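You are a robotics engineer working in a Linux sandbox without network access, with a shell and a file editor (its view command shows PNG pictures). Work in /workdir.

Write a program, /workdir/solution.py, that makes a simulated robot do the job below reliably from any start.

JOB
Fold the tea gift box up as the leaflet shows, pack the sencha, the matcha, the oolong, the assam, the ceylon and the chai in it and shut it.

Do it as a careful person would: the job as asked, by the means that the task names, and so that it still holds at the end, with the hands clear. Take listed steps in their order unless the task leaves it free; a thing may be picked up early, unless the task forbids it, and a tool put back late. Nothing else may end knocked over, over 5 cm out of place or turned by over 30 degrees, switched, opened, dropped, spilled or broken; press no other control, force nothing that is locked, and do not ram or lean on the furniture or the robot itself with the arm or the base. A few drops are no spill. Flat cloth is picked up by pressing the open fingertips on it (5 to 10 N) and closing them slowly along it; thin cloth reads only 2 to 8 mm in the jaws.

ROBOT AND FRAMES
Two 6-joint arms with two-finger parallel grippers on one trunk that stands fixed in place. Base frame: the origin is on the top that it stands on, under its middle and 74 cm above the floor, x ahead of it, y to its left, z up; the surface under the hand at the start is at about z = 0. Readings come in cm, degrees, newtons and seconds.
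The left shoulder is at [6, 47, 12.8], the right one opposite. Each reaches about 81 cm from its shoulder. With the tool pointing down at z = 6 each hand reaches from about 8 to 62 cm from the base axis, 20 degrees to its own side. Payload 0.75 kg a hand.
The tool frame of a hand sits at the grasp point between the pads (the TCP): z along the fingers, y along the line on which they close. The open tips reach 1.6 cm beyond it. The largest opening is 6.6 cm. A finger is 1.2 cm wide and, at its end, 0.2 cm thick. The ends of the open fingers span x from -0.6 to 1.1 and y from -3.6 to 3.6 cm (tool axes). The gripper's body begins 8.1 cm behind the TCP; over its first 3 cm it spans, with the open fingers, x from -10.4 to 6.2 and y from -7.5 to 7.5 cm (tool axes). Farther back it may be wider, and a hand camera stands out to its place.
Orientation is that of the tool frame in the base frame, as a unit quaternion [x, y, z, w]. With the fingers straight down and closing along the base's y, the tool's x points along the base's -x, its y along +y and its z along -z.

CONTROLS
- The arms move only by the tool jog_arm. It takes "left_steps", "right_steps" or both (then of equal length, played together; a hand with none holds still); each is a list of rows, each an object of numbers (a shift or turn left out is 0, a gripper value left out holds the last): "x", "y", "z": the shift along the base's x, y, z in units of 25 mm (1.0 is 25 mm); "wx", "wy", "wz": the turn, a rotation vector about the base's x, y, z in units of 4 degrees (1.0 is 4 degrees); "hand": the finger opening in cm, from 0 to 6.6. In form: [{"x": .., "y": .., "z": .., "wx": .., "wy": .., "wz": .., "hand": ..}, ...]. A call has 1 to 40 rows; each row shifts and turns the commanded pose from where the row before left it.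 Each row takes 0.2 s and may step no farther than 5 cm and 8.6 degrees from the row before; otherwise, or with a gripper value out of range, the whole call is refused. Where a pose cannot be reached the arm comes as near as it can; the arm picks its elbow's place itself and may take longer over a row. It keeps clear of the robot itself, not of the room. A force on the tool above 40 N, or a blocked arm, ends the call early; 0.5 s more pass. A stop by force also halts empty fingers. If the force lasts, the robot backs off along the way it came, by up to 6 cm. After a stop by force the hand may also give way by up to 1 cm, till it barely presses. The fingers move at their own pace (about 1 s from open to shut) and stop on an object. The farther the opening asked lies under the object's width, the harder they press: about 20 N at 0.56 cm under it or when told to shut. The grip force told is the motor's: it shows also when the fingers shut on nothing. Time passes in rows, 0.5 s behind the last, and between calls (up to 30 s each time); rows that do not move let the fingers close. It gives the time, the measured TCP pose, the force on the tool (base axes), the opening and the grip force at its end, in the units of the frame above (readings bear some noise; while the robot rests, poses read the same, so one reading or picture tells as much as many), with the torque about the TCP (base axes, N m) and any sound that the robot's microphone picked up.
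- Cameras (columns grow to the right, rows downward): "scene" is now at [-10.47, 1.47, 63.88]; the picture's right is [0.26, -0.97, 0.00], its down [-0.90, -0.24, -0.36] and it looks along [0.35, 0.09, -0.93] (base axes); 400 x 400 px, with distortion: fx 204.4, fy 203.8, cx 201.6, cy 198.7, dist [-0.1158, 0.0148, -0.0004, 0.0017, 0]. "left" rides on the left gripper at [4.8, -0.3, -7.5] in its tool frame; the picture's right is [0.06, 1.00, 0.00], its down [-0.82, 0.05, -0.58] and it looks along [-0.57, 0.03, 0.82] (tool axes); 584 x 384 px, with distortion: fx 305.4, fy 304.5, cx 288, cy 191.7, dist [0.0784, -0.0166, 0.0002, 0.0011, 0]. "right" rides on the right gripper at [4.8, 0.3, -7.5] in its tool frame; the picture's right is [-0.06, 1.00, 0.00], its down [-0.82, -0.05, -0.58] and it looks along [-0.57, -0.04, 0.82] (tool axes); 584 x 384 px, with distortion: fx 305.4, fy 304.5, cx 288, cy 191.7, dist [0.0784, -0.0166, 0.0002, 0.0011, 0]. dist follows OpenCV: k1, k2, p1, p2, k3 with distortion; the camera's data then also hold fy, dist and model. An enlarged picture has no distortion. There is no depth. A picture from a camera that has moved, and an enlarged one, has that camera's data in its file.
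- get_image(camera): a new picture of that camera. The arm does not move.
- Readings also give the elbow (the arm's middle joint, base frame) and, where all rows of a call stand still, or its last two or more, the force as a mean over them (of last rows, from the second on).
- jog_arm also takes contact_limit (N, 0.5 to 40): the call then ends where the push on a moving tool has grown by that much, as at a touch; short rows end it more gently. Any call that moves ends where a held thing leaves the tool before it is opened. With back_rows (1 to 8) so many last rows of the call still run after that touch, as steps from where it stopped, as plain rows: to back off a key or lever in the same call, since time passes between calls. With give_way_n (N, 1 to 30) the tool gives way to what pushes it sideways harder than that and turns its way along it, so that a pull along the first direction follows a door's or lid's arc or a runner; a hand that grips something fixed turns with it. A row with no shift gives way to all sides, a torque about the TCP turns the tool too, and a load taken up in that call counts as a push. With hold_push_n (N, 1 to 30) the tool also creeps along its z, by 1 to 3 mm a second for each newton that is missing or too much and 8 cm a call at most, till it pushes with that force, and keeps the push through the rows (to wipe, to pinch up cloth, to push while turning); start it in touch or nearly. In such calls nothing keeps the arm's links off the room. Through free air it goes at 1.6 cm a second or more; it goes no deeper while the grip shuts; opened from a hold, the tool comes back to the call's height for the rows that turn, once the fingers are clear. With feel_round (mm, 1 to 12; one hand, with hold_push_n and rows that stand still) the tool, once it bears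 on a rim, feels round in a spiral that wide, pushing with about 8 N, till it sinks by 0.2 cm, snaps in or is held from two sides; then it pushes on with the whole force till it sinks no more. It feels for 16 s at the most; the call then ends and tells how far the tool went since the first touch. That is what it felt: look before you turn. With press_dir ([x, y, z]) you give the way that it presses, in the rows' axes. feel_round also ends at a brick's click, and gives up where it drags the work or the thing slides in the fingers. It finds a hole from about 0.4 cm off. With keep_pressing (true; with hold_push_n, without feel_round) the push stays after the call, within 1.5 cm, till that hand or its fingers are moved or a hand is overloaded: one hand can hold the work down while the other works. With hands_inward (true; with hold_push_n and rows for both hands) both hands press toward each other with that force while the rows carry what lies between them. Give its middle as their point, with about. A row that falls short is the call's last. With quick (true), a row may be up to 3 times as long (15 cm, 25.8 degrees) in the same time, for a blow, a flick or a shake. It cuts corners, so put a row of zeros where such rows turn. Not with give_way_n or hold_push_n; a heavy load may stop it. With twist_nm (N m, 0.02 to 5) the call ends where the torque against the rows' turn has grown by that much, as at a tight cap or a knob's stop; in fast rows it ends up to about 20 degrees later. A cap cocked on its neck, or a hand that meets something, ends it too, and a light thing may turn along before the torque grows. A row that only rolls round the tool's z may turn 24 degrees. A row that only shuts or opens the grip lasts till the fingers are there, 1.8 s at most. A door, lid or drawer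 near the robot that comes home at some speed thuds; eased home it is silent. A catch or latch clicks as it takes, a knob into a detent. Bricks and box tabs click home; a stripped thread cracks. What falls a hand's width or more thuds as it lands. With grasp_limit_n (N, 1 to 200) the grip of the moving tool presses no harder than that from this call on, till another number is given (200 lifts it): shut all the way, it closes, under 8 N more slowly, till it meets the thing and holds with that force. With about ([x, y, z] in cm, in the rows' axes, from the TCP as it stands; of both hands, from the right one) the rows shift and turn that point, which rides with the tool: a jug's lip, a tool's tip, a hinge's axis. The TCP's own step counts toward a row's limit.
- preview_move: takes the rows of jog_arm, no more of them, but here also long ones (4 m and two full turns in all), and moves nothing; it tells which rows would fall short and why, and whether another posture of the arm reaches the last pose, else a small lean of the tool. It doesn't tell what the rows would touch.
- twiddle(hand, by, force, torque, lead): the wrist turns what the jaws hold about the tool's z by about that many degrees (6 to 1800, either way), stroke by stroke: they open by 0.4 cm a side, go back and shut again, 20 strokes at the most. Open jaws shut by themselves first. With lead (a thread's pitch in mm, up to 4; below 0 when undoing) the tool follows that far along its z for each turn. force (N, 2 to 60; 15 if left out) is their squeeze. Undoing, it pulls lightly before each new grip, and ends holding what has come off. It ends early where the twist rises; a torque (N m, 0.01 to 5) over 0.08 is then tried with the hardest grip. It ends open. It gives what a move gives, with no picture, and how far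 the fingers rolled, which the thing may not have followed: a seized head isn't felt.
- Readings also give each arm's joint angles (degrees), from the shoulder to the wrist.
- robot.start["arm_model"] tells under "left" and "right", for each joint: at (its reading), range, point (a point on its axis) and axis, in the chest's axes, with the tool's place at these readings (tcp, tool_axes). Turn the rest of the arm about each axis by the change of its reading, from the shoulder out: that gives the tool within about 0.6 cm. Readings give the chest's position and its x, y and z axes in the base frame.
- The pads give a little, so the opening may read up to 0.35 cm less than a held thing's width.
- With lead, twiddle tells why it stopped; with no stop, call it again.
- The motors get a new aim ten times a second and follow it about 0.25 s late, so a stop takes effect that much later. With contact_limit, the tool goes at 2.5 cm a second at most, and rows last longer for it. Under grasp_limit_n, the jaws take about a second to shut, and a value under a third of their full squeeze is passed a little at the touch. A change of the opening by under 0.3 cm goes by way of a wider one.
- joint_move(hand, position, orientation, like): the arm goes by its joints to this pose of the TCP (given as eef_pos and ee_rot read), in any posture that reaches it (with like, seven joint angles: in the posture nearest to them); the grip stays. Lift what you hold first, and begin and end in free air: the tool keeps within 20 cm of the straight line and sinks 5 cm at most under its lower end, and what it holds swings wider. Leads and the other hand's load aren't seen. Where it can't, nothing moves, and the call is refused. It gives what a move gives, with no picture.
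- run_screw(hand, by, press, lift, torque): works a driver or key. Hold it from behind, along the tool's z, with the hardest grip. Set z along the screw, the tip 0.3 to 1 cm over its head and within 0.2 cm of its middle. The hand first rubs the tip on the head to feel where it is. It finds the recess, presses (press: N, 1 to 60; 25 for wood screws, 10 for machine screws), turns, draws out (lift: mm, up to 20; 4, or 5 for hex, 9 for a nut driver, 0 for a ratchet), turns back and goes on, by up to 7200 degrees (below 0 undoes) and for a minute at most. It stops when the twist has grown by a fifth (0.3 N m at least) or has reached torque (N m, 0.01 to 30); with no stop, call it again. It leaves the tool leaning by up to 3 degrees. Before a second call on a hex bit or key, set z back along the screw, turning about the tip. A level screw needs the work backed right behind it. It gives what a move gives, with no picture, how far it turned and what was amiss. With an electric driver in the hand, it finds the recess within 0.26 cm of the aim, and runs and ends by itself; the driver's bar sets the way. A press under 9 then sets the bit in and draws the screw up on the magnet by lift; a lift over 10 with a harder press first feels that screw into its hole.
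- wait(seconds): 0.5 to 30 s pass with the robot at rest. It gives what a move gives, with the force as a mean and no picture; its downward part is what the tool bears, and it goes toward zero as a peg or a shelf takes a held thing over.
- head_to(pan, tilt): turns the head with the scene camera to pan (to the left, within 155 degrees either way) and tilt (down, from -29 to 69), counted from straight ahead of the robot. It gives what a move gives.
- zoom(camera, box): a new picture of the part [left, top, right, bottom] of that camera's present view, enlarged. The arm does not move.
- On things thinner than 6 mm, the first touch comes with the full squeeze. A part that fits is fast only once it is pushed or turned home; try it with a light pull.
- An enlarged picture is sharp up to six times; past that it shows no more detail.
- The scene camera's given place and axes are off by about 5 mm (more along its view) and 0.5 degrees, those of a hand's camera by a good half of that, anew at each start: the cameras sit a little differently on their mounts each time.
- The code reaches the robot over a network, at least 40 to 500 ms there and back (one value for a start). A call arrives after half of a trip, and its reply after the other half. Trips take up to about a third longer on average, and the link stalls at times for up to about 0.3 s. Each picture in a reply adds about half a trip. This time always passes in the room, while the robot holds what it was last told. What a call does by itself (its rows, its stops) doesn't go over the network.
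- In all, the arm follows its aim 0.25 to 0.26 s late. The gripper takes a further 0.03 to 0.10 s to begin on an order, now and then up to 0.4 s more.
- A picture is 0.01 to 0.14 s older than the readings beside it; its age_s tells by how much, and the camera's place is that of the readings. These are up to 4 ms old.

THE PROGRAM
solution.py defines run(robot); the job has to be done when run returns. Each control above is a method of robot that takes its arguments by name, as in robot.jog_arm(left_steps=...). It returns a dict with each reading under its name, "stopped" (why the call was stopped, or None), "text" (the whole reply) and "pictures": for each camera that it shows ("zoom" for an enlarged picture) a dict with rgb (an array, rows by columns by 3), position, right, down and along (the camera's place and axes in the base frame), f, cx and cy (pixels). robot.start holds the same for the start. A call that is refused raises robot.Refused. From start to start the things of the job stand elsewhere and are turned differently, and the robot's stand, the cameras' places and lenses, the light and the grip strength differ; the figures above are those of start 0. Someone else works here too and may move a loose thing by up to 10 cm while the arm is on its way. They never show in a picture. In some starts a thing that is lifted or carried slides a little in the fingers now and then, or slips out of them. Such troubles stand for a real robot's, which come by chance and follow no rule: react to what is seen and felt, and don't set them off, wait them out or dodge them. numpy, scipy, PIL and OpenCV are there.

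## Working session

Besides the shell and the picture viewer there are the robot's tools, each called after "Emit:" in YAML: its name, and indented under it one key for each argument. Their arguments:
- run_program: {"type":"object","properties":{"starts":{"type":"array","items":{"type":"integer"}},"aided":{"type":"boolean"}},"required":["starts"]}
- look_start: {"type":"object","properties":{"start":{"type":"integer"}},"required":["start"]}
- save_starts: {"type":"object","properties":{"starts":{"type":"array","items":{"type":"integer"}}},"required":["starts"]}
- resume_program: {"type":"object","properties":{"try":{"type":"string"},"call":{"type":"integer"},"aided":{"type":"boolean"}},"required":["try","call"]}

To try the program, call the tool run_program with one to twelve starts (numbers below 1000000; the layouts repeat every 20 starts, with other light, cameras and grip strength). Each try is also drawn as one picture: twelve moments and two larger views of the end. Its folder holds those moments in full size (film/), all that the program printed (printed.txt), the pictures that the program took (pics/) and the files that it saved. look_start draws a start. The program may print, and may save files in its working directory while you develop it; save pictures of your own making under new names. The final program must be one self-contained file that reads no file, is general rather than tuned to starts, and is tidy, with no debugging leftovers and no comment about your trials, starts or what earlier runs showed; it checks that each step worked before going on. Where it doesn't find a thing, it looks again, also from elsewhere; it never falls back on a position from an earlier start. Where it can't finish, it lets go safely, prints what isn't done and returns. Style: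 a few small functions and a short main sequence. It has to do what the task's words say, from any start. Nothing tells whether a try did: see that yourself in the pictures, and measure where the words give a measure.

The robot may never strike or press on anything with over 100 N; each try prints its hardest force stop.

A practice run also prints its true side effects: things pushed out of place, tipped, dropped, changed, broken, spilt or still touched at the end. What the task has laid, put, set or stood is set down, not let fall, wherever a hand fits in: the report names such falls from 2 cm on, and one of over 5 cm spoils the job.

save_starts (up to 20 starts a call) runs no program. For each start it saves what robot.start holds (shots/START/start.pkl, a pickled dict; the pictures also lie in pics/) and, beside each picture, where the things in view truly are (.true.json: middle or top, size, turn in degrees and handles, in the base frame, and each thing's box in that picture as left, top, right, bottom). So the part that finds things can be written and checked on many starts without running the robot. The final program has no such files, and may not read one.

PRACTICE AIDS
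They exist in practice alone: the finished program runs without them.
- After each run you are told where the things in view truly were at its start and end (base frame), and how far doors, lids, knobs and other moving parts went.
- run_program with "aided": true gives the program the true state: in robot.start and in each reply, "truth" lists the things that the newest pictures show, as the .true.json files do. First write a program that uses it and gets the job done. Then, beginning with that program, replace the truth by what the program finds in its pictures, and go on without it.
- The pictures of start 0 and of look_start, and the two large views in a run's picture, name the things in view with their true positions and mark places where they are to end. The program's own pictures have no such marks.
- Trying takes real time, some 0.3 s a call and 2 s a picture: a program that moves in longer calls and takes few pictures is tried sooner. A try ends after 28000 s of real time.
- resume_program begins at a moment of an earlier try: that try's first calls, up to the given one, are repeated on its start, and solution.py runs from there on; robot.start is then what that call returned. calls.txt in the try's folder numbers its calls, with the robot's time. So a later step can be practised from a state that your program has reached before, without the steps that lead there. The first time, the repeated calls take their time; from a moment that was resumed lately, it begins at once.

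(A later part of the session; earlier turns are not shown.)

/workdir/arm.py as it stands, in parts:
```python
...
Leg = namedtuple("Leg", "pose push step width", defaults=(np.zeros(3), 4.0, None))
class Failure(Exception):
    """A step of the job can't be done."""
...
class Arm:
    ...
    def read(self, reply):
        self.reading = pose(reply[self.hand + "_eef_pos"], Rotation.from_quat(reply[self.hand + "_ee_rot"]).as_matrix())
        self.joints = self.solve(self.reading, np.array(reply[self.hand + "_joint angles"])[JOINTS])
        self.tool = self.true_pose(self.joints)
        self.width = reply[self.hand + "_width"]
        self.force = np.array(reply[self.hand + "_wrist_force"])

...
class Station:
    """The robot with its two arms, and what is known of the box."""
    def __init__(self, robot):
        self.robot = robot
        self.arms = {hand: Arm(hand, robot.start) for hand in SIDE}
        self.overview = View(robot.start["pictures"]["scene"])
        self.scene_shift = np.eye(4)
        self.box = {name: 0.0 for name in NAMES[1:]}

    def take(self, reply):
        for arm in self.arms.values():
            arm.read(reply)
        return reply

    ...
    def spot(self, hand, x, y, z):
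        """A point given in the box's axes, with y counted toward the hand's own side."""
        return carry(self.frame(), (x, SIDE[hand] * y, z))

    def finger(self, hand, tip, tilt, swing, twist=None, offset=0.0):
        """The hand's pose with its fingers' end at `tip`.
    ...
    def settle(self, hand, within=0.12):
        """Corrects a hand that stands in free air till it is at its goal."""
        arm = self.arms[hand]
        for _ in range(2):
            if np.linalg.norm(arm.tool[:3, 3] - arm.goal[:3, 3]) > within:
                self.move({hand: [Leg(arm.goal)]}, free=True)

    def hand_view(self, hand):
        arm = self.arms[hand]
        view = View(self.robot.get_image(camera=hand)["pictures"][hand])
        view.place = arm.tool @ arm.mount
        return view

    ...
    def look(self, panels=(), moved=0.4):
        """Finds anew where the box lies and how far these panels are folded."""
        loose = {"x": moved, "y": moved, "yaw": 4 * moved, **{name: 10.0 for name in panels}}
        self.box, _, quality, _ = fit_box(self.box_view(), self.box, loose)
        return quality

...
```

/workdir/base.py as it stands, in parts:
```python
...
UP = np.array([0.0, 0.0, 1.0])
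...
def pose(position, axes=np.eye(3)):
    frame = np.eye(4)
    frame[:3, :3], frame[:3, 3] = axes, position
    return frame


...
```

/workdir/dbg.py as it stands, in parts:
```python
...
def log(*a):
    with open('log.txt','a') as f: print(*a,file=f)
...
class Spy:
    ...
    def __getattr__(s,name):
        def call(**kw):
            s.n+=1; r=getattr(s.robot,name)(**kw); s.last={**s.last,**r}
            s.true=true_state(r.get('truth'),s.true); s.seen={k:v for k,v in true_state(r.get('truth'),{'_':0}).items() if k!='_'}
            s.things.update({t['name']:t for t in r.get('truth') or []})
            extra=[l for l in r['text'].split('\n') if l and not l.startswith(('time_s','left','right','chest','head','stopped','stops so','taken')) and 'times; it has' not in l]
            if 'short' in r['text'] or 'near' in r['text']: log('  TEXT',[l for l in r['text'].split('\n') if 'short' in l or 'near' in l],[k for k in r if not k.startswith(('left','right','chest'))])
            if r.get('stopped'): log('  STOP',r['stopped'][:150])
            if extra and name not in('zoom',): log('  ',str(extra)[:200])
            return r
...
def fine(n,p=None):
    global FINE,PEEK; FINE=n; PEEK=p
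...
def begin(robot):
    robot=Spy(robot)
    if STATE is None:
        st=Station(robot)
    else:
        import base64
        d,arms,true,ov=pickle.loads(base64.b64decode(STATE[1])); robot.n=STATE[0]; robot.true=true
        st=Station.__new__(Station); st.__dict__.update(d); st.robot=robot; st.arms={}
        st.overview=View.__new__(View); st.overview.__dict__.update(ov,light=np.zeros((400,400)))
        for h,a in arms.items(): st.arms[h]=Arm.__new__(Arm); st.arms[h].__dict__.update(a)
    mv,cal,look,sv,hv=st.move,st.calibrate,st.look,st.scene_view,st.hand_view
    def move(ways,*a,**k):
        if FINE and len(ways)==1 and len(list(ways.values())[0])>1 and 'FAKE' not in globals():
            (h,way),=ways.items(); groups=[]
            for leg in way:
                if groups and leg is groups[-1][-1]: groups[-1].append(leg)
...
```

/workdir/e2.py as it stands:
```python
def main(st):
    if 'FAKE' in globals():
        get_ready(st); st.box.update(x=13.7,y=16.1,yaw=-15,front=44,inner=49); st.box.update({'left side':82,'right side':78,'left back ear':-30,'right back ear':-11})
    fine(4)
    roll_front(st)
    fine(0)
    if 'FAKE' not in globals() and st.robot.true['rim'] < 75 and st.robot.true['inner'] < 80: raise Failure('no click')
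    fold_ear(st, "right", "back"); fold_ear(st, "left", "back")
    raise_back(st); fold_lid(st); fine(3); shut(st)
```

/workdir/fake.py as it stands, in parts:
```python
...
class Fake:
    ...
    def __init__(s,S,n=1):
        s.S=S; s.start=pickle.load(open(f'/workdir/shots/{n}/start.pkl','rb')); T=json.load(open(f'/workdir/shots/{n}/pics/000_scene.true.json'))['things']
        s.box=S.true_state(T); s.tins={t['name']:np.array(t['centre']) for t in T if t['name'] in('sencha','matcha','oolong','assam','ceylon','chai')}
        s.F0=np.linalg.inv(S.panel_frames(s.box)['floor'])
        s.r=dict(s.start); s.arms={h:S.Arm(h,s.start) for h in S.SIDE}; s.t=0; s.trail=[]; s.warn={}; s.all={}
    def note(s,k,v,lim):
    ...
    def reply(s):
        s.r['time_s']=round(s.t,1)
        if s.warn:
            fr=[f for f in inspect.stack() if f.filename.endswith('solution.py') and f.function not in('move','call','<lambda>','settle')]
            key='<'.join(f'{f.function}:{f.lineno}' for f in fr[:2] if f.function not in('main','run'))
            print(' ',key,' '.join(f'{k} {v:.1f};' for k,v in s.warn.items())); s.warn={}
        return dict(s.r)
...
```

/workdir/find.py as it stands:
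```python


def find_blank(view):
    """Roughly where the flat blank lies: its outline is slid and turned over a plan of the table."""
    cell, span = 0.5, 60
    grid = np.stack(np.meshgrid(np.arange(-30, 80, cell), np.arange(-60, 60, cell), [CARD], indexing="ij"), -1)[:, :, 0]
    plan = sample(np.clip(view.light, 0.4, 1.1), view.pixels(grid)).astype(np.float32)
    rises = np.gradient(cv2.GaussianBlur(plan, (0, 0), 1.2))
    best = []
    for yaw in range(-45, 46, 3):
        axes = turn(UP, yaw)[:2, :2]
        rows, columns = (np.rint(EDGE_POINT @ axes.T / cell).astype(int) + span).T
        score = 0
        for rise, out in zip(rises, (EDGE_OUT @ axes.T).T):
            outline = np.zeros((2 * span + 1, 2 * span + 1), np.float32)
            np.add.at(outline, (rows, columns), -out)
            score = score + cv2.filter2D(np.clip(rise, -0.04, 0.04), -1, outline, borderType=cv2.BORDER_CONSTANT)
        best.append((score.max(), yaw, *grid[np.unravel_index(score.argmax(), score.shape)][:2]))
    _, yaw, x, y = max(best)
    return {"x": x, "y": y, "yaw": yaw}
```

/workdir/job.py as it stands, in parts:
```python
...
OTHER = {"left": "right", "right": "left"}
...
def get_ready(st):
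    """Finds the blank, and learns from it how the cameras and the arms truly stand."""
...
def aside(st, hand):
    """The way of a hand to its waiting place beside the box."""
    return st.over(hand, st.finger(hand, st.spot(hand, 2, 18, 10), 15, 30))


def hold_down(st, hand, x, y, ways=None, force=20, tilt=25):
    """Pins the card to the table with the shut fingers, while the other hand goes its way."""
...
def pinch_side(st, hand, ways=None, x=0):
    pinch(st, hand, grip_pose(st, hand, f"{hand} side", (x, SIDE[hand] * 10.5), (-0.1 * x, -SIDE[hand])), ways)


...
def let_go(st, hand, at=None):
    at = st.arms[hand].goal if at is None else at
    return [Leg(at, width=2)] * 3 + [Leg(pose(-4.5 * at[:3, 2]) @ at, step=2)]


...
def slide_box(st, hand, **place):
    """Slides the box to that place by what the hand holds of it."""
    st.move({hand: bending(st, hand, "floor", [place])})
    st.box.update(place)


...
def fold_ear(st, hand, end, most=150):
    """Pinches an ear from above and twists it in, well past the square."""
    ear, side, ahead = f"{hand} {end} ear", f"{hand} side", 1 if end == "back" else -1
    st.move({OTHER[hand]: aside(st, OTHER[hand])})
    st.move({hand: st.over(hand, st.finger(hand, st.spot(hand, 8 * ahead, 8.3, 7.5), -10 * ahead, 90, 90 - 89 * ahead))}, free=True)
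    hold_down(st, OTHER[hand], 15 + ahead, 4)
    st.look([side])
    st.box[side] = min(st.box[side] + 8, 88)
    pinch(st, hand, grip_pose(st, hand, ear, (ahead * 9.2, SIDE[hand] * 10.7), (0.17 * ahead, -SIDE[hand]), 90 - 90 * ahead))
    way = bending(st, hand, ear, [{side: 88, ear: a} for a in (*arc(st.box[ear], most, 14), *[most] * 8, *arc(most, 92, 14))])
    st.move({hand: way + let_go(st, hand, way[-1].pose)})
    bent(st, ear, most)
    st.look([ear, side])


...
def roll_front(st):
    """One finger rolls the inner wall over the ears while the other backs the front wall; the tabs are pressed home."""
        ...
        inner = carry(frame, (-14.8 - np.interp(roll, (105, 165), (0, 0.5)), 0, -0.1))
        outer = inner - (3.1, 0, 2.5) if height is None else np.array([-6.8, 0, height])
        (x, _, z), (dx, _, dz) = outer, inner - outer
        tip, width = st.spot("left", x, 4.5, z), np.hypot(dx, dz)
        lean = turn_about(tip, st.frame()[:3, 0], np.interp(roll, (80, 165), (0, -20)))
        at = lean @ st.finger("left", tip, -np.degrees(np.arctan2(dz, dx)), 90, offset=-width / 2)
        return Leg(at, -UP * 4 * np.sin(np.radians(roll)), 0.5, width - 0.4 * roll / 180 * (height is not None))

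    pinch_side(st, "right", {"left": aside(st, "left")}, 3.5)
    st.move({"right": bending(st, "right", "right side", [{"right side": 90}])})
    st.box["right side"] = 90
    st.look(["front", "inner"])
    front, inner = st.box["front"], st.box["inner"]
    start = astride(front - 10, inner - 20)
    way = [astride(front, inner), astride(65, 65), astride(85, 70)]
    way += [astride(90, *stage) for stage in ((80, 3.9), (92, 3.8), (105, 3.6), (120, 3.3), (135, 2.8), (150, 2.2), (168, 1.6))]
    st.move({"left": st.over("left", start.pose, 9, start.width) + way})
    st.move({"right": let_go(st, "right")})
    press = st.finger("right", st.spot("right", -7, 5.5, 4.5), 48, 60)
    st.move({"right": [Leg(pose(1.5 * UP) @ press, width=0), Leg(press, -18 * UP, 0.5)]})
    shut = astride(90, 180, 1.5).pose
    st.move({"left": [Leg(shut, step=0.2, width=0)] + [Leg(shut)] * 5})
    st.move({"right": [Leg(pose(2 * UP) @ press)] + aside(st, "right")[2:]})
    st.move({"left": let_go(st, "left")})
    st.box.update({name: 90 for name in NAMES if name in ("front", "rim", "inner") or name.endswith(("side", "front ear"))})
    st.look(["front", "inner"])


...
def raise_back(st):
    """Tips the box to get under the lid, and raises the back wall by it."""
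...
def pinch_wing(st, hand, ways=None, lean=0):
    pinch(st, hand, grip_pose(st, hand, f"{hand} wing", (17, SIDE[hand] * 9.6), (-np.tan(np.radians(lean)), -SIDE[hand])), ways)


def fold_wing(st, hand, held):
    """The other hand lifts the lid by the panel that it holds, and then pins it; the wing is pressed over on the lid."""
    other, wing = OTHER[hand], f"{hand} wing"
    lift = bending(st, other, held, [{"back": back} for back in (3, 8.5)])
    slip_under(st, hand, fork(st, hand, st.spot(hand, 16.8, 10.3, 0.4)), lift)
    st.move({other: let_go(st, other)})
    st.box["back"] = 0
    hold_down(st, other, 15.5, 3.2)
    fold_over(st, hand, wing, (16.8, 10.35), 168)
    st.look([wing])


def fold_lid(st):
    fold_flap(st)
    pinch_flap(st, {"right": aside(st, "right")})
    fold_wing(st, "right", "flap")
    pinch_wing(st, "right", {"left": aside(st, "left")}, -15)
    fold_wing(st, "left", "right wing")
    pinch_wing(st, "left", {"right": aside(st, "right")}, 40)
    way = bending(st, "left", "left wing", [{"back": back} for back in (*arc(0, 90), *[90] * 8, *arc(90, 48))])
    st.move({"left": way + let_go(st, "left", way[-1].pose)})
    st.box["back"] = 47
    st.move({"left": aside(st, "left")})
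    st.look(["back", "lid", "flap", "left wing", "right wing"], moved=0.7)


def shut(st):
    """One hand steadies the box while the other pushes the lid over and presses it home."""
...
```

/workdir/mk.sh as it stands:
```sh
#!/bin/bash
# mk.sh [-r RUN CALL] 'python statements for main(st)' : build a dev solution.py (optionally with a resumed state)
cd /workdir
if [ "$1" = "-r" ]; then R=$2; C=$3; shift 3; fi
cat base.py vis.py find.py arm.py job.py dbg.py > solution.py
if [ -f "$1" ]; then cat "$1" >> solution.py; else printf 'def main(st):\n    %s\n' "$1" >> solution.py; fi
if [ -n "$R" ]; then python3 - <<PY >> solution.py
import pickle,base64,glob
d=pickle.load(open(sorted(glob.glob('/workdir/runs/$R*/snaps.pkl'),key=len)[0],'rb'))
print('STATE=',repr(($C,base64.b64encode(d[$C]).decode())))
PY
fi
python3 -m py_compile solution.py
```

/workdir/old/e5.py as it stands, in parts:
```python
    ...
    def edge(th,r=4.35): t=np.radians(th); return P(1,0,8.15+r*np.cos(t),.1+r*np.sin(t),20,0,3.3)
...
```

```bash
cd /workdir && python3 - <<'E'
s=open('job.py').read()
s=s.replace('''    pinch_wing(st, "left", {"right": aside(st, "right")}, 40)
''','''    pinch_wing(st, "left", {"right": aside(st, "right")}, 22)
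    slide_box(st, "left", x=14, y=11, yaw=-15)
''').replace("hold_down(st, OTHER[hand], 15 + ahead, 4)","hold_down(st, OTHER[hand], 14.7 + 0.7 * ahead, 4)").replace("hold_down(st, other, 15.5, 3.2)","hold_down(st, other, 15.5, 3.5)")
open('job.py','w').write(s)
E
./mk.sh e2.py && python3 fake.py 15 4 | cut -c1-170
```

```text
start 15
time 257 []
start 4
time 257 []
```

```bash
cd /workdir && ./mk.sh -r 047_start15 97 e2.py
```

```text
(no output)
```

Emit:
resume_program:
  try: "runs/047_start15"
  call: 97
  aided: true

```text
start 15: the program ran to its end; ended at 279 s after 19 calls; force stops 1, the hardest at 46 N; side effects: pyjama tee was pushed out of place; tea box front is still touched; tea box inner is still touched; picture: runs/050_start15/film.png
truly, at the start (base frame, cm): tea gift box middle [16.7, 6.9, 0.2], turned -81.0 degrees; sencha middle [6.7, 29.8, 1.0], turned -87.0 degrees; tea gift box inside top [16.9, 7.0, 0.3], turned -81.0 degrees; matcha middle [3.1, -14.5, 1.0], turned -75.0 degrees; oolong middle [12.9, 30.8, 1.0], turned -99.0 degrees; assam middle [14.2, -16.1, 1.0], turned -87.0 degrees; ceylon middle [23.2, 27.3, 1.0], turned -66.0 degrees; chai middle [23.3, -11.9, 1.0], turned -90.0 degrees; tea gift box left lid wing middle [32.6, 19.0, 0.2], turned to 0.0 degrees (shut 90.0, open 0.0); orange t-shirt middle [41.0, 52.3, 2.2], its own corners (two of the hem, then the upper outer ends) [[38.7, 57.3, 0.3], [41.6, 51.9, 0.2], [34.8, 49.1, 0.1], [52.5, 56.7, 0.2]], the middle of its top edge [44.5, 47.8, 0.2], 22% lying open; tea gift box left back ear middle [23.8, 18.6, 0.2], turned to 0.0 degrees (shut 90.0, open 0.0); box leaflet middle [52.5, 12.7, 13.4], turned -81.0 degrees; tea gift box lid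 middle [33.9, 9.7, 0.2], turned to 0.0 degrees (shut 90.0, open 0.0); tea gift box lid flap middle [41.7, 11.0, 0.2], turned to -0.1 degrees (shut 90.0, open 0.0); tea gift box left side middle [15.1, 17.2, 0.2], turned to -0.0 degrees (shut 90.0, open 0.0); tea gift box back wall middle [25.6, 8.4, 0.2], turned to 0.0 degrees (shut 90.0, open 0.0)
truly, at the end (base frame, cm): tea gift box middle [33.7, 23.7, 0.2], turned 2.0 degrees; sencha middle [7.2, 30.5, 1.0], turned -88.0 degrees; tea gift box inside top [33.7, 23.9, 0.3], turned 2.0 degrees; matcha middle [3.1, -14.5, 1.0], turned -75.0 degrees; oolong middle [12.9, 30.8, 1.0], turned -99.0 degrees; assam middle [14.2, -16.1, 1.0], turned -87.0 degrees; ceylon middle [22.1, 26.8, 1.1], turned -44.0 degrees; chai middle [23.3, -11.9, 1.0], turned -90.0 degrees; tea gift box left front ear middle [28.6, 17.2, 2.5], turned to 90.0 degrees (shut 90.0, open 0.0); tea gift box inner wall middle [33.9, 17.7, 2.8], turned to 119.8 degrees (shut 90.0, open 0.0); tea gift box front wall middle [34.0, 17.1, 2.4], turned to 90.6 degrees (shut 90.0, open 0.0); tea gift box wall top middle [33.9, 17.4, 4.9], turned to 59.6 degrees (shut 90.0, open 0.0); tea gift box left side middle [25.5, 23.4, 2.4], turned to 87.8 degrees (shut 90.0, open 0.0); tea gift box right front ear middle [39.3, 17.6, 2.5], turned to 90.0 degrees (shut 90.0, open 0.0); tea gift box right side middle [42.0, 24.0, 2.4], turned to 87.8 degrees (shut 90.0, open 0.0); tea gift box left back ear middle [23.9, 31.9, 2.3], turned to -30.0 degrees (shut 90.0, open 0.0)
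truly, parts that move: tea gift box left lid wing turns from 90 (shut) to 0 (open) degrees: 0 at the start, 0 to 0 on the way, 0 at the end; tea gift box left back ear turns from 90 (shut) to 0 (open) degrees: 0 at the start, -30 to 0 on the way, -30 at the end; tea gift box lid turns from 90 (shut) to 0 (open) degrees: 0 at the start, 0 to 0.3 on the way, 0 at the end; tea gift box lid flap turns from 90 (shut) to 0 (open) degrees: -0.1 at the start, -0.1 to -0.1 on the way, -0.1 at the end; tea gift box left side turns from 90 (shut) to 0 (open) degrees: -0 at the start, -0 to 88 on the way, 87.8 at the end; tea gift box back wall turns from 90 (shut) to 0 (open) degrees: 0 at the start, -0.7 to 0 on the way, -0.7 at the end; tea gift box right back ear turns from 90 (shut) to 0 (open) degrees: -10.8 at the start, -10.8 to -10.8 on the way, -10.8 at the end; tea gift box inner wall turns from 90 (shut) to 0 (open) degrees: 49.1 at the start, 49.1 to 131.7 on the way, 119.8 at the end
```

```bash
cd /workdir; cat runs/050_start15/log.txt
```

```text
#98 233s  r 3.6,-9.0,2.2 e 0.1,-0.3,-0.2 F 1,-8,1 w3.6 | l 2.2,18.1,10.2 e 0.2,0.1,0.2 F 1,0,-2 w2.0 | x=13.6 y=16.0 yaw=-15 RBE=-11 RS=79 RFE=77 LS=84 LBE=-30 front=42
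#99 235s . r 3.4,-8.7,2.3 e -0.1,-0.0,-0.2 F -0,-8,1 w0.2 | y=16.2 RS=76
#100 236s  r 3.8,-8.1,2.6 e 0.3,0.0,0.1 F 0,-10,1 w0.2 | x=13.9 RS=89 RFE=85 front=41
#101 look (252, 365)  | off y=-0.1 RFE=-8 | unseen inner=48
#102 242s . l -12.4,4.8,5.1 e -0.0,0.3,-0.1 F -2,-5,-3 w4.0 | yaw=-14 inner=49 LFE=80
#103 247s . l -5.5,4.7,4.4 e -0.3,0.2,-0.2 F -0,-5,0 w3.4 | x=14.1 yaw=-15 LFE=88 rim=8 inner=92 front=84 LS=80
#104 250s . l -5.8,4.6,2.5 e -0.2,0.1,0.2 F 1,-0,4 w2.1 | x=13.7 yaw=-14 LFE=90 rim=16 inner=132 front=90 LS=87
#105 252s . l -6.1,4.5,2.2 e -0.1,0.0,0.6 F -0,1,10 w1.4 | rim=39 inner=126
#106 254s . r 5.3,-8.1,6.0 e 0.4,-0.1,-0.7 F 0,2,-3 w2.0 | rim=41 RFE=90
  STOP stopped in row 14 (left hand): the held thing left the tool; the commanded pose is now the measured one
  STOP stopped in row 1 (left hand): the held thing left the tool; the commanded pose is now the measured one
#109 261s . r -7.1,-5.4,4.9 e -0.1,0.1,0.4 F 3,-2,26 | y=16.5 yaw=-13 inner=116 rim=57
#110 263s . l -6.5,4.4,1.6 e -0.2,-0.0,0.1 F -2,10,12 w0.8 | yaw=-14 inner=118 rim=61
#111 266s . r 2.0,-17.6,10.5 e -0.0,0.4,0.5 F -1,7,-1 | y=16.3
#112 268s . l -6.5,6.1,5.7 e -0.3,0.0,-0.1 F 0,-2,-6 w2.0 | x=13.3 y=18.3 yaw=-15 inner=111 rim=48 front=89
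#113 look (69, 271)  | off x=1.4 y=-1.3 yaw=-1 inner=-21 rim=42 LS=2 RS=2 | unseen 
#114 272s  l 1.6,17.7,9.8 e -0.4,-0.3,-0.2 F -2,1,-2 w2.0 | x=26.0 y=33.1 yaw=18 rim=50 inner=120
#115 275s  r 8.1,-8.0,8.2 e 0.1,0.3,0.7 F 0,-14,-2 | 
  STOP stopped in row 15 (left hand): the force on the tool passed its limit at 46 N (the readings are from after the stop); the commanded pose is now the me
#116 278s  l 15.2,2.5,2.2 e 0.0,0.0,0.0 F -1,0,1 w1.4 | x=33.7 y=23.7 yaw=92 front=91 rim=60
FAILURE a move was stopped
```

```bash
cd /workdir
python3 - <<'E'
s=open('job.py').read()
old=s[s.index('    press = st.finger("right"'):s.index("    shut = astride")]
new='''    press = st.finger("right", st.spot("right", -6.1, 4.5, 4.7), 35, 38)
    st.move({"right": [Leg(pose(1.2 * UP) @ press, width=0)]}, free=True)
    st.settle("right")
    st.move({"right": [Leg(press, -18 * UP, 0.5)]})
'''
s=s.replace(old,new)
s=s.replace('''    st.move({"right": [Leg(pose(2 * UP) @ press)]''','''    if "click" not in st.heard:
        raise Failure("the tabs didn't click home")
    st.move({"right": [Leg(pose(2 * UP) @ press)]''')
s=s.replace('''    pinch_side(st, "right", {"left": aside(st, "left")}, 3.5)
''','''    st.heard = ""
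    pinch_side(st, "right", {"left": aside(st, "left")}, 3.5)
''')
s=s.replace("return [Leg(at, width=2)] * 3","return [Leg(at, width=2.6)] * 3")
open('job.py','w').write(s)
a=open('arm.py').read()
a=a.replace('''    def take(self, reply):
''','''    def take(self, reply):
        self.heard += "click " * ("click" in reply["text"])
''').replace('''        self.scene_shift = np.eye(4)
''','''        self.scene_shift = np.eye(4)
        self.heard = ""
''')
open('arm.py','w').write(a)
d=open('dbg.py').read()
d=d.replace("st=Station.__new__(Station); st.__dict__.update(d)","st=Station.__new__(Station); st.heard=''; st.__dict__.update(d)")
d=d.replace("            if r.get('stopped'):","            if 'click' in r['text'] or 'thud' in r['text']: log('  SOUND',[l for l in r['text'].split('\\n') if 'click' in l or 'thud' in l],{k:v for k,v in r.items() if 'sound' in k or 'hear' in k})\n            if r.get('stopped'):")
open('dbg.py','w').write(d)
f=open('fake.py').read()
f=f.replace("s.r=dict(s.start);","s.r=dict(s.start); s.r['text']='click';")
open('fake.py','w').write(f)
E
cat > e2.py <<'E'
def main(st):
    if 'FAKE' in globals():
        get_ready(st); st.box.update(x=13.7,y=16.1,yaw=-15,front=44,inner=49); st.box.update({'left side':82,'right side':78,'left back ear':-30,'right back ear':-11})
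    try: roll_front(st)
    except Failure:
        st.hand_view('left'); st.hand_view('right'); st.look([]); raise
    fold_ear(st, "right", "back"); fold_ear(st, "left", "back")
    raise_back(st); fold_lid(st); fine(3); shut(st)
E
./mk.sh e2.py && python3 fake.py 15 | cut -c1-170;  ./mk.sh -r 047_start15 97 e2.py
```

```text
start 15
  roll_front:816 hands 2.0;
  roll_front:819 hands 1.8;
time 257 []
```

Emit:
resume_program:
  try: "runs/047_start15"
  call: 97
  aided: true

```text
start 15: the program ran to its end; ended at 260 s after 15 calls; force stops 0; side effects: tea box front is still touched; tea box roll is still touched; tea box inner is still touched; picture: runs/051_start15/film.png
truly, at the start (base frame, cm): tea gift box middle [16.7, 6.9, 0.2], turned -81.0 degrees; sencha middle [6.7, 29.8, 1.0], turned -87.0 degrees; tea gift box inside top [16.9, 7.0, 0.3], turned -81.0 degrees; matcha middle [3.1, -14.5, 1.0], turned -75.0 degrees; oolong middle [12.9, 30.8, 1.0], turned -99.0 degrees; assam middle [14.2, -16.1, 1.0], turned -87.0 degrees; ceylon middle [23.2, 27.3, 1.0], turned -66.0 degrees; chai middle [23.3, -11.9, 1.0], turned -90.0 degrees; tea gift box left lid wing middle [32.6, 19.0, 0.2], turned to 0.0 degrees (shut 90.0, open 0.0); orange t-shirt middle [41.0, 52.3, 2.2], its own corners (two of the hem, then the upper outer ends) [[38.7, 57.3, 0.3], [41.6, 51.9, 0.2], [34.8, 49.1, 0.1], [52.5, 56.7, 0.2]], the middle of its top edge [44.5, 47.8, 0.2], 22% lying open; tea gift box left back ear middle [23.8, 18.6, 0.2], turned to 0.0 degrees (shut 90.0, open 0.0); box leaflet middle [52.5, 12.7, 13.4], turned -81.0 degrees; tea gift box lid middle [33.9, 9.7, 0.2], turned to 0.0 degrees (shut 90.0, open 0.0); tea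 gift box lid flap middle [41.7, 11.0, 0.2], turned to -0.1 degrees (shut 90.0, open 0.0); tea gift box left side middle [15.1, 17.2, 0.2], turned to -0.0 degrees (shut 90.0, open 0.0); tea gift box back wall middle [25.6, 8.4, 0.2], turned to 0.0 degrees (shut 90.0, open 0.0)
truly, at the end (base frame, cm): tea gift box middle [14.0, 16.2, 0.2], turned -105.0 degrees; sencha middle [7.2, 30.5, 1.0], turned -88.0 degrees; matcha middle [3.1, -14.5, 1.0], turned -75.0 degrees; assam middle [14.2, -16.1, 1.0], turned -87.0 degrees; ceylon middle [23.2, 27.3, 1.0], turned -66.0 degrees; tea gift box left front ear middle [9.3, 23.0, 2.5], turned to 89.9 degrees (shut 90.0, open 0.0); tea gift box right front ear middle [6.4, 12.7, 2.5], turned to 89.9 degrees (shut 90.0, open 0.0); tea gift box wall top middle [7.8, 17.8, 4.8], turned to 61.8 degrees (shut 90.0, open 0.0); tea gift box inner wall middle [8.1, 17.8, 2.7], turned to 117.8 degrees (shut 90.0, open 0.0); tea gift box front wall middle [7.5, 17.9, 2.4], turned to 90.5 degrees (shut 90.0, open 0.0); tea gift box right side middle [11.8, 8.2, 2.5], turned to 88.0 degrees (shut 90.0, open 0.0); tea gift box left side middle [16.1, 24.1, 2.5], turned to 88.0 degrees (shut 90.0, open 0.0); tea gift box left back ear middle [24.7, 23.1, 2.4], turned to -30.0 degrees (shut 90.0, open 0.0); tea gift box back wall middle [22.6, 13.8, 0.2], turned to -0.6 degrees (shut 90.0, open 0.0); tea gift box lid middle [30.7, 11.6, 0.2], turned to -0.0 degrees (shut 90.0, open 0.0); tea gift box right lid wing middle [28.5, 2.5, 0.2], turned to 1.3 degrees (shut 90.0, open 0.0)
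truly, parts that move: tea gift box left lid wing turns from 90 (shut) to 0 (open) degrees: 0 at the start, 0 to 0 on the way, 0 at the end; tea gift box left back ear turns from 90 (shut) to 0 (open) degrees: 0 at the start, -30 to 0 on the way, -30 at the end; tea gift box lid turns from 90 (shut) to 0 (open) degrees: 0 at the start, 0 to 0.3 on the way, -0 at the end; tea gift box lid flap turns from 90 (shut) to 0 (open) degrees: -0.1 at the start, -0.1 to -0.1 on the way, -0.1 at the end; tea gift box left side turns from 90 (shut) to 0 (open) degrees: -0 at the start, -0 to 88 on the way, 88 at the end; tea gift box back wall turns from 90 (shut) to 0 (open) degrees: 0 at the start, -0.8 to 0 on the way, -0.6 at the end; tea gift box right back ear turns from 90 (shut) to 0 (open) degrees: -10.8 at the start, -10.8 to -10.8 on the way, -10.8 at the end; tea gift box inner wall turns from 90 (shut) to 0 (open) degrees: 49.1 at the start, 49.1 to 125.1 on the way, 117.8 at the end
```

```bash
cd /workdir; tail -n +5 runs/051_start15/log.txt
```

```text
#103 248s  l -5.8,4.3,2.5 e 0.2,-0.2,0.8 F 1,3,15 w1.4 | LFE=90 rim=38 inner=125 front=90 LS=87
#104 251s  r 5.3,-8.1,6.1 e 0.4,-0.2,-0.7 F 0,1,-4 w2.6 | rim=44 inner=123 RFE=90
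#105 253s  r -5.8,-4.5,5.2 e 0.3,-0.0,-0.7 F -2,9,-2 | 
#106 254s  r -6.0,-4.6,5.3 e 0.1,-0.1,-0.6 F -1,6,-4 | 
#107 255s  r -6.0,-4.6,5.5 e 0.1,-0.1,-0.4 F -1,5,-3 | 
#108 257s  r -6.2,-4.7,5.1 e -0.1,-0.2,0.4 F 3,-6,21 | rim=49 inner=121
#109 259s  l -6.1,4.4,2.1 e 0.2,-0.1,0.6 F -4,14,21 w0.8 | rim=61 inner=119
#112 look (128, 281)  | off y=-0.5 yaw=1 LFE=-10 RFE=-5 rim=-61 inner=-69 front=-50 LS=-4 | unseen 
FAILURE the tabs didn't click home
```

```bash
cd /workdir && sed -n '/^def raise_front/,/^def fold_sides/p' runs/046_start4/solution.py; tail -22 runs/046_start4/log.txt; tail -12 runs/046_start15/log.txt; grep -n "" runs/047_start15/log.txt | sed -n '/#94/,/#97/p'
```

```text
def raise_front(st):
    """Raises the front wall, and creases the rim above it by a twist of the pinched inner wall."""
    pinch_side(st, "right", {"left": aside(st, "left")})
    lift = [Leg(pose(st.frame()[:3, :3] @ (0, z ** 2 / 30, z)) @ st.arms["right"].goal, step=1.2) for z in (0, 1.2, 2.4, 3.6)]
    slip_under(st, "left", fork(st, "left", st.spot("left", -15.2, 2.5, 0.4), -45, 90), lift)
    hold_down(st, "right", 3, 3)
    way = []
    for angle in arc(10, 90):
        point = carry(st.frame("front", front=angle), (np.interp(angle, (60, 90), (-14.8, -13)), 4.2, -0.1))
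        way.append(Leg(fork(st, "left", point, np.interp(angle, (45, 90), (-45, -8)), 90), step=0.8))
    st.move({"left": way})
    grips = [grip_pose(st, "left", "rim", (-11.1, 4.2), (1, 0), 90, front=a, rim=b) for a, b in ((88, 0), (75, 15), (60, 35), (45, 55), (30, 80))]
    st.move({"left": [Leg(pose(st.frame()[:3, 0] * 1.2) @ grips[0], step=0.8), Leg(grips[0], step=0.4, width=0)] + [Leg(grips[0])] * 3})
    way = [Leg(grip, step=0.6) for grip in grips]
    st.move({"left": way + way[-1:] * 8 + way[-2:-1] + let_go(st, "left", grips[-2])})
    st.box.update(front=40, rim=45)
    st.look(["front", "rim"])


def roll_front(st):
    """One finger rolls the inner wall over the ears while the other backs the front wall; then they pinch."""
    def between_tips(outer, inner):
        (x, z), (dx, dz) = outer, np.subtract(inner, outer)
        width = np.hypot(dx, dz)
        return st.finger("left", st.spot("left", x, 4.2, z), -np.degrees(np.arctan2(dz, dx)), 90, offset=-width / 2), width

    def on_inner(front, roll, reach):
        frame = st.frame("inner", front=front, rim=min(roll, 90), inner=max(roll - 90, 0))
        return carry(np.linalg.inv(st.frame()) @ frame, (-11.8 - reach, 0, -0.1))[[0, 2]]

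    way = []
    for front, roll in ((st.box["front"] - 10, st.box["rim"] - 20), (st.box["front"], st.box["rim"]), (65, 50), (85, 55)):
        inner = on_inner(front, roll, 3.0)
        at, width = between_tips(inner - (3.1, 2.5), inner)
        way.append(Leg(at, step=0.8, width=width))
    st.move({"left": st.over("left", way[0].pose, 9, way[0].width)})
    for roll, height, reach in ((75, 3.9, 3), (90, 3.6, 3), (105, 3.3, 3), (120, 3, 3.1), (135, 2.5, 3.2),
                                (150, 1.9, 3.4), (165, 1.2, 3.7), (180, 0.9, 3.8)):
        at, width = between_tips((-6.8, height), on_inner(90, roll, reach))
        way.append(Leg(at, -UP * 4 * np.sin(np.radians(roll)), 0.4, width - 0.4 * roll / 180))
    st.move({"left": way[1:] + [Leg(at, width=0)] * 6})
    st.move({"left": let_go(st, "left")})
    st.box.update(front=90, rim=90, inner=90)
    st.look(["front", "inner"])


def fold_sides(st):
#71 164s . l -4.0,7.2,2.8 e -0.2,0.4,0.0 F -1,3,-0 | 
#72 166s . l -5.9,5.9,2.9 e -0.2,0.4,-0.0 F -0,2,-1 | 
#73 169s . l -6.2,6.7,7.2 e 0.0,0.2,-0.1 F -1,-1,-4 w2.0 | 
#74 look (217, 390)  | off LFE=89 LS=40 | unseen 
#75 173s  r -0.0,-8.5,3.3 e -0.0,0.3,0.9 F 0,-7,1 w3.6 | l 1.7,18.0,10.0 e -0.3,-0.0,-0.0 F -4,0,-2 w2.0 | y=15.0
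#76 174s . r 0.0,-8.3,3.4 e 0.0,0.5,0.9 F -1,-3,2 w0.2 | y=15.8 yaw=-14
#77 178s  r 0.0,-8.4,5.9 e 0.0,-0.0,-0.1 F -1,2,-5 w0.2 | l -16.3,2.4,2.6 e 0.3,-0.1,0.1 F -1,-1,2 w3.2 | y=15.5 yaw=-13 RS=66
#79 180s  l -13.9,2.4,1.5 e 0.1,-0.1,-0.1 F -2,-1,4 w3.2 | 
#80 183s . r 0.0,-10.1,7.6 e 0.0,-0.0,-0.3 F -0,0,-3 w2.0 | yaw=-14 RS=70 front=2
#81 187s . r 3.3,-3.0,0.4 e 0.3,-0.0,0.1 F 1,3,14 | rim=2 front=4
#82 188s  r 3.3,-3.0,0.4 e 0.3,-0.0,0.1 F -0,3,18 | 
#83 190s . l -11.2,4.0,7.2 e -0.3,-0.2,-0.1 F -3,-5,-2 w3.2 | inner=6 rim=7 front=38
#84 193s . l -5.6,4.0,6.6 e -0.3,-0.2,-0.2 F -3,6,-0 w3.2 | inner=4 rim=4 front=81 RFE=86
#85 196s . l -6.8,4.2,4.5 e -0.0,0.0,-0.1 F 2,-7,0 w0.2 | inner=1 front=82
#86 200s . l -10.1,4.3,2.6 e 0.4,0.1,0.2 F 1,3,2 w0.2 | rim=79 front=30 RFE=83
#87 202s . l -8.7,4.5,7.7 e 0.3,0.3,-0.0 F 0,0,-4 w2.0 | rim=42 front=46
#88 look (162, 292)  | off yaw=1 inner=-2 RS=4 rim=4 | unseen 
#89 206s . l -14.0,4.2,4.5 e 0.0,-0.0,0.0 F -1,-0,2 w3.9 | front=42
#90 211s . l -4.7,4.1,4.6 e 0.2,-0.1,0.3 F 1,1,4 w3.9 | rim=76 inner=8 front=91 RS=84 RFE=122
  STOP stopped in row 4 (left hand): the force on the tool passed its limit at 46 N (the readings are from after the stop); the commanded pose is now the mea
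#91 212s . l -4.8,3.8,4.6 e 0.0,0.0,0.0 F 1,-2,5 w5.0 | y=15.3 rim=73 inner=13 RFE=118
FAILURE a move was stopped
  TEXT ['right hand out of reach, approached as far as the arm can: row 10 (row 10: the arm is stretched; short by 2.6 cm and 8.0 degrees)'] ['stopped', 'text', 'time_s', 'head pan, tilt', 'truth', 'pictures']
#80 190s . r 15.6,-1.8,17.9 e 12.6,1.2,17.6 F -1,-2,-1 | 
#81 192s  r 15.7,-2.9,14.4 e 12.7,0.1,14.1 F -0,15,3 | 
#82 194s . l -11.6,2.8,7.2 e -0.7,-1.4,-0.1 F -2,-5,-1 w3.2 | 
#83 197s . l -5.9,2.8,6.7 e -0.6,-1.4,-0.1 F -1,4,0 w3.2 | 
#84 200s . l -7.4,2.9,4.5 e -0.6,-1.3,-0.1 F 3,-5,-2 | 
#85 204s . l -11.1,2.9,2.4 e -0.6,-1.3,0.0 F -2,3,1 | 
#86 207s . l -9.5,3.0,7.5 e -0.5,-1.2,-0.2 F 1,-2,-5 w2.0 | 
#87 look (290, 377)  | off front=33 rim=41 | unseen 
  STOP stopped in row 13 (left hand): the force on the tool passed its limit at 48 N (the readings are from after the stop); the commanded pose is now the me
#88 212s . l -16.3,2.9,1.4 e 0.0,0.0,0.0 F -1,1,8 w3.9 | 
FAILURE a move was stopped
92:#94 220s  l -5.6,3.9,6.8 e -0.3,-0.3,0.0 F -4,5,0 w3.2 | x=13.7 inner=4 rim=5 LFE=88 front=83
93:#95 222s  l -7.2,4.1,6.2 e -0.3,-0.1,0.1 F 1,-6,0 w0.2 | yaw=-15 rim=4
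94:#96 230s  l -8.5,4.4,8.5 e 0.1,0.2,0.0 F 1,-1,-4 w2.0 | inner=49 LFE=81 rim=1 front=44
95:#97 look (172, 255) front=43 | off y=-0.2 inner=4 front=-2 | unseen 
```

```bash
cd /workdir; ls
```

```text
__pycache__
arm.py
base.py
cal.pkl
dbg.py
e1.py
e2.py
fake.py
find.py
finger.pkl
job.py
lab.py
log.txt
mk.sh
mont.py
old
pics
runs
shots
solution.py
start0
tools.py
vis.py
```

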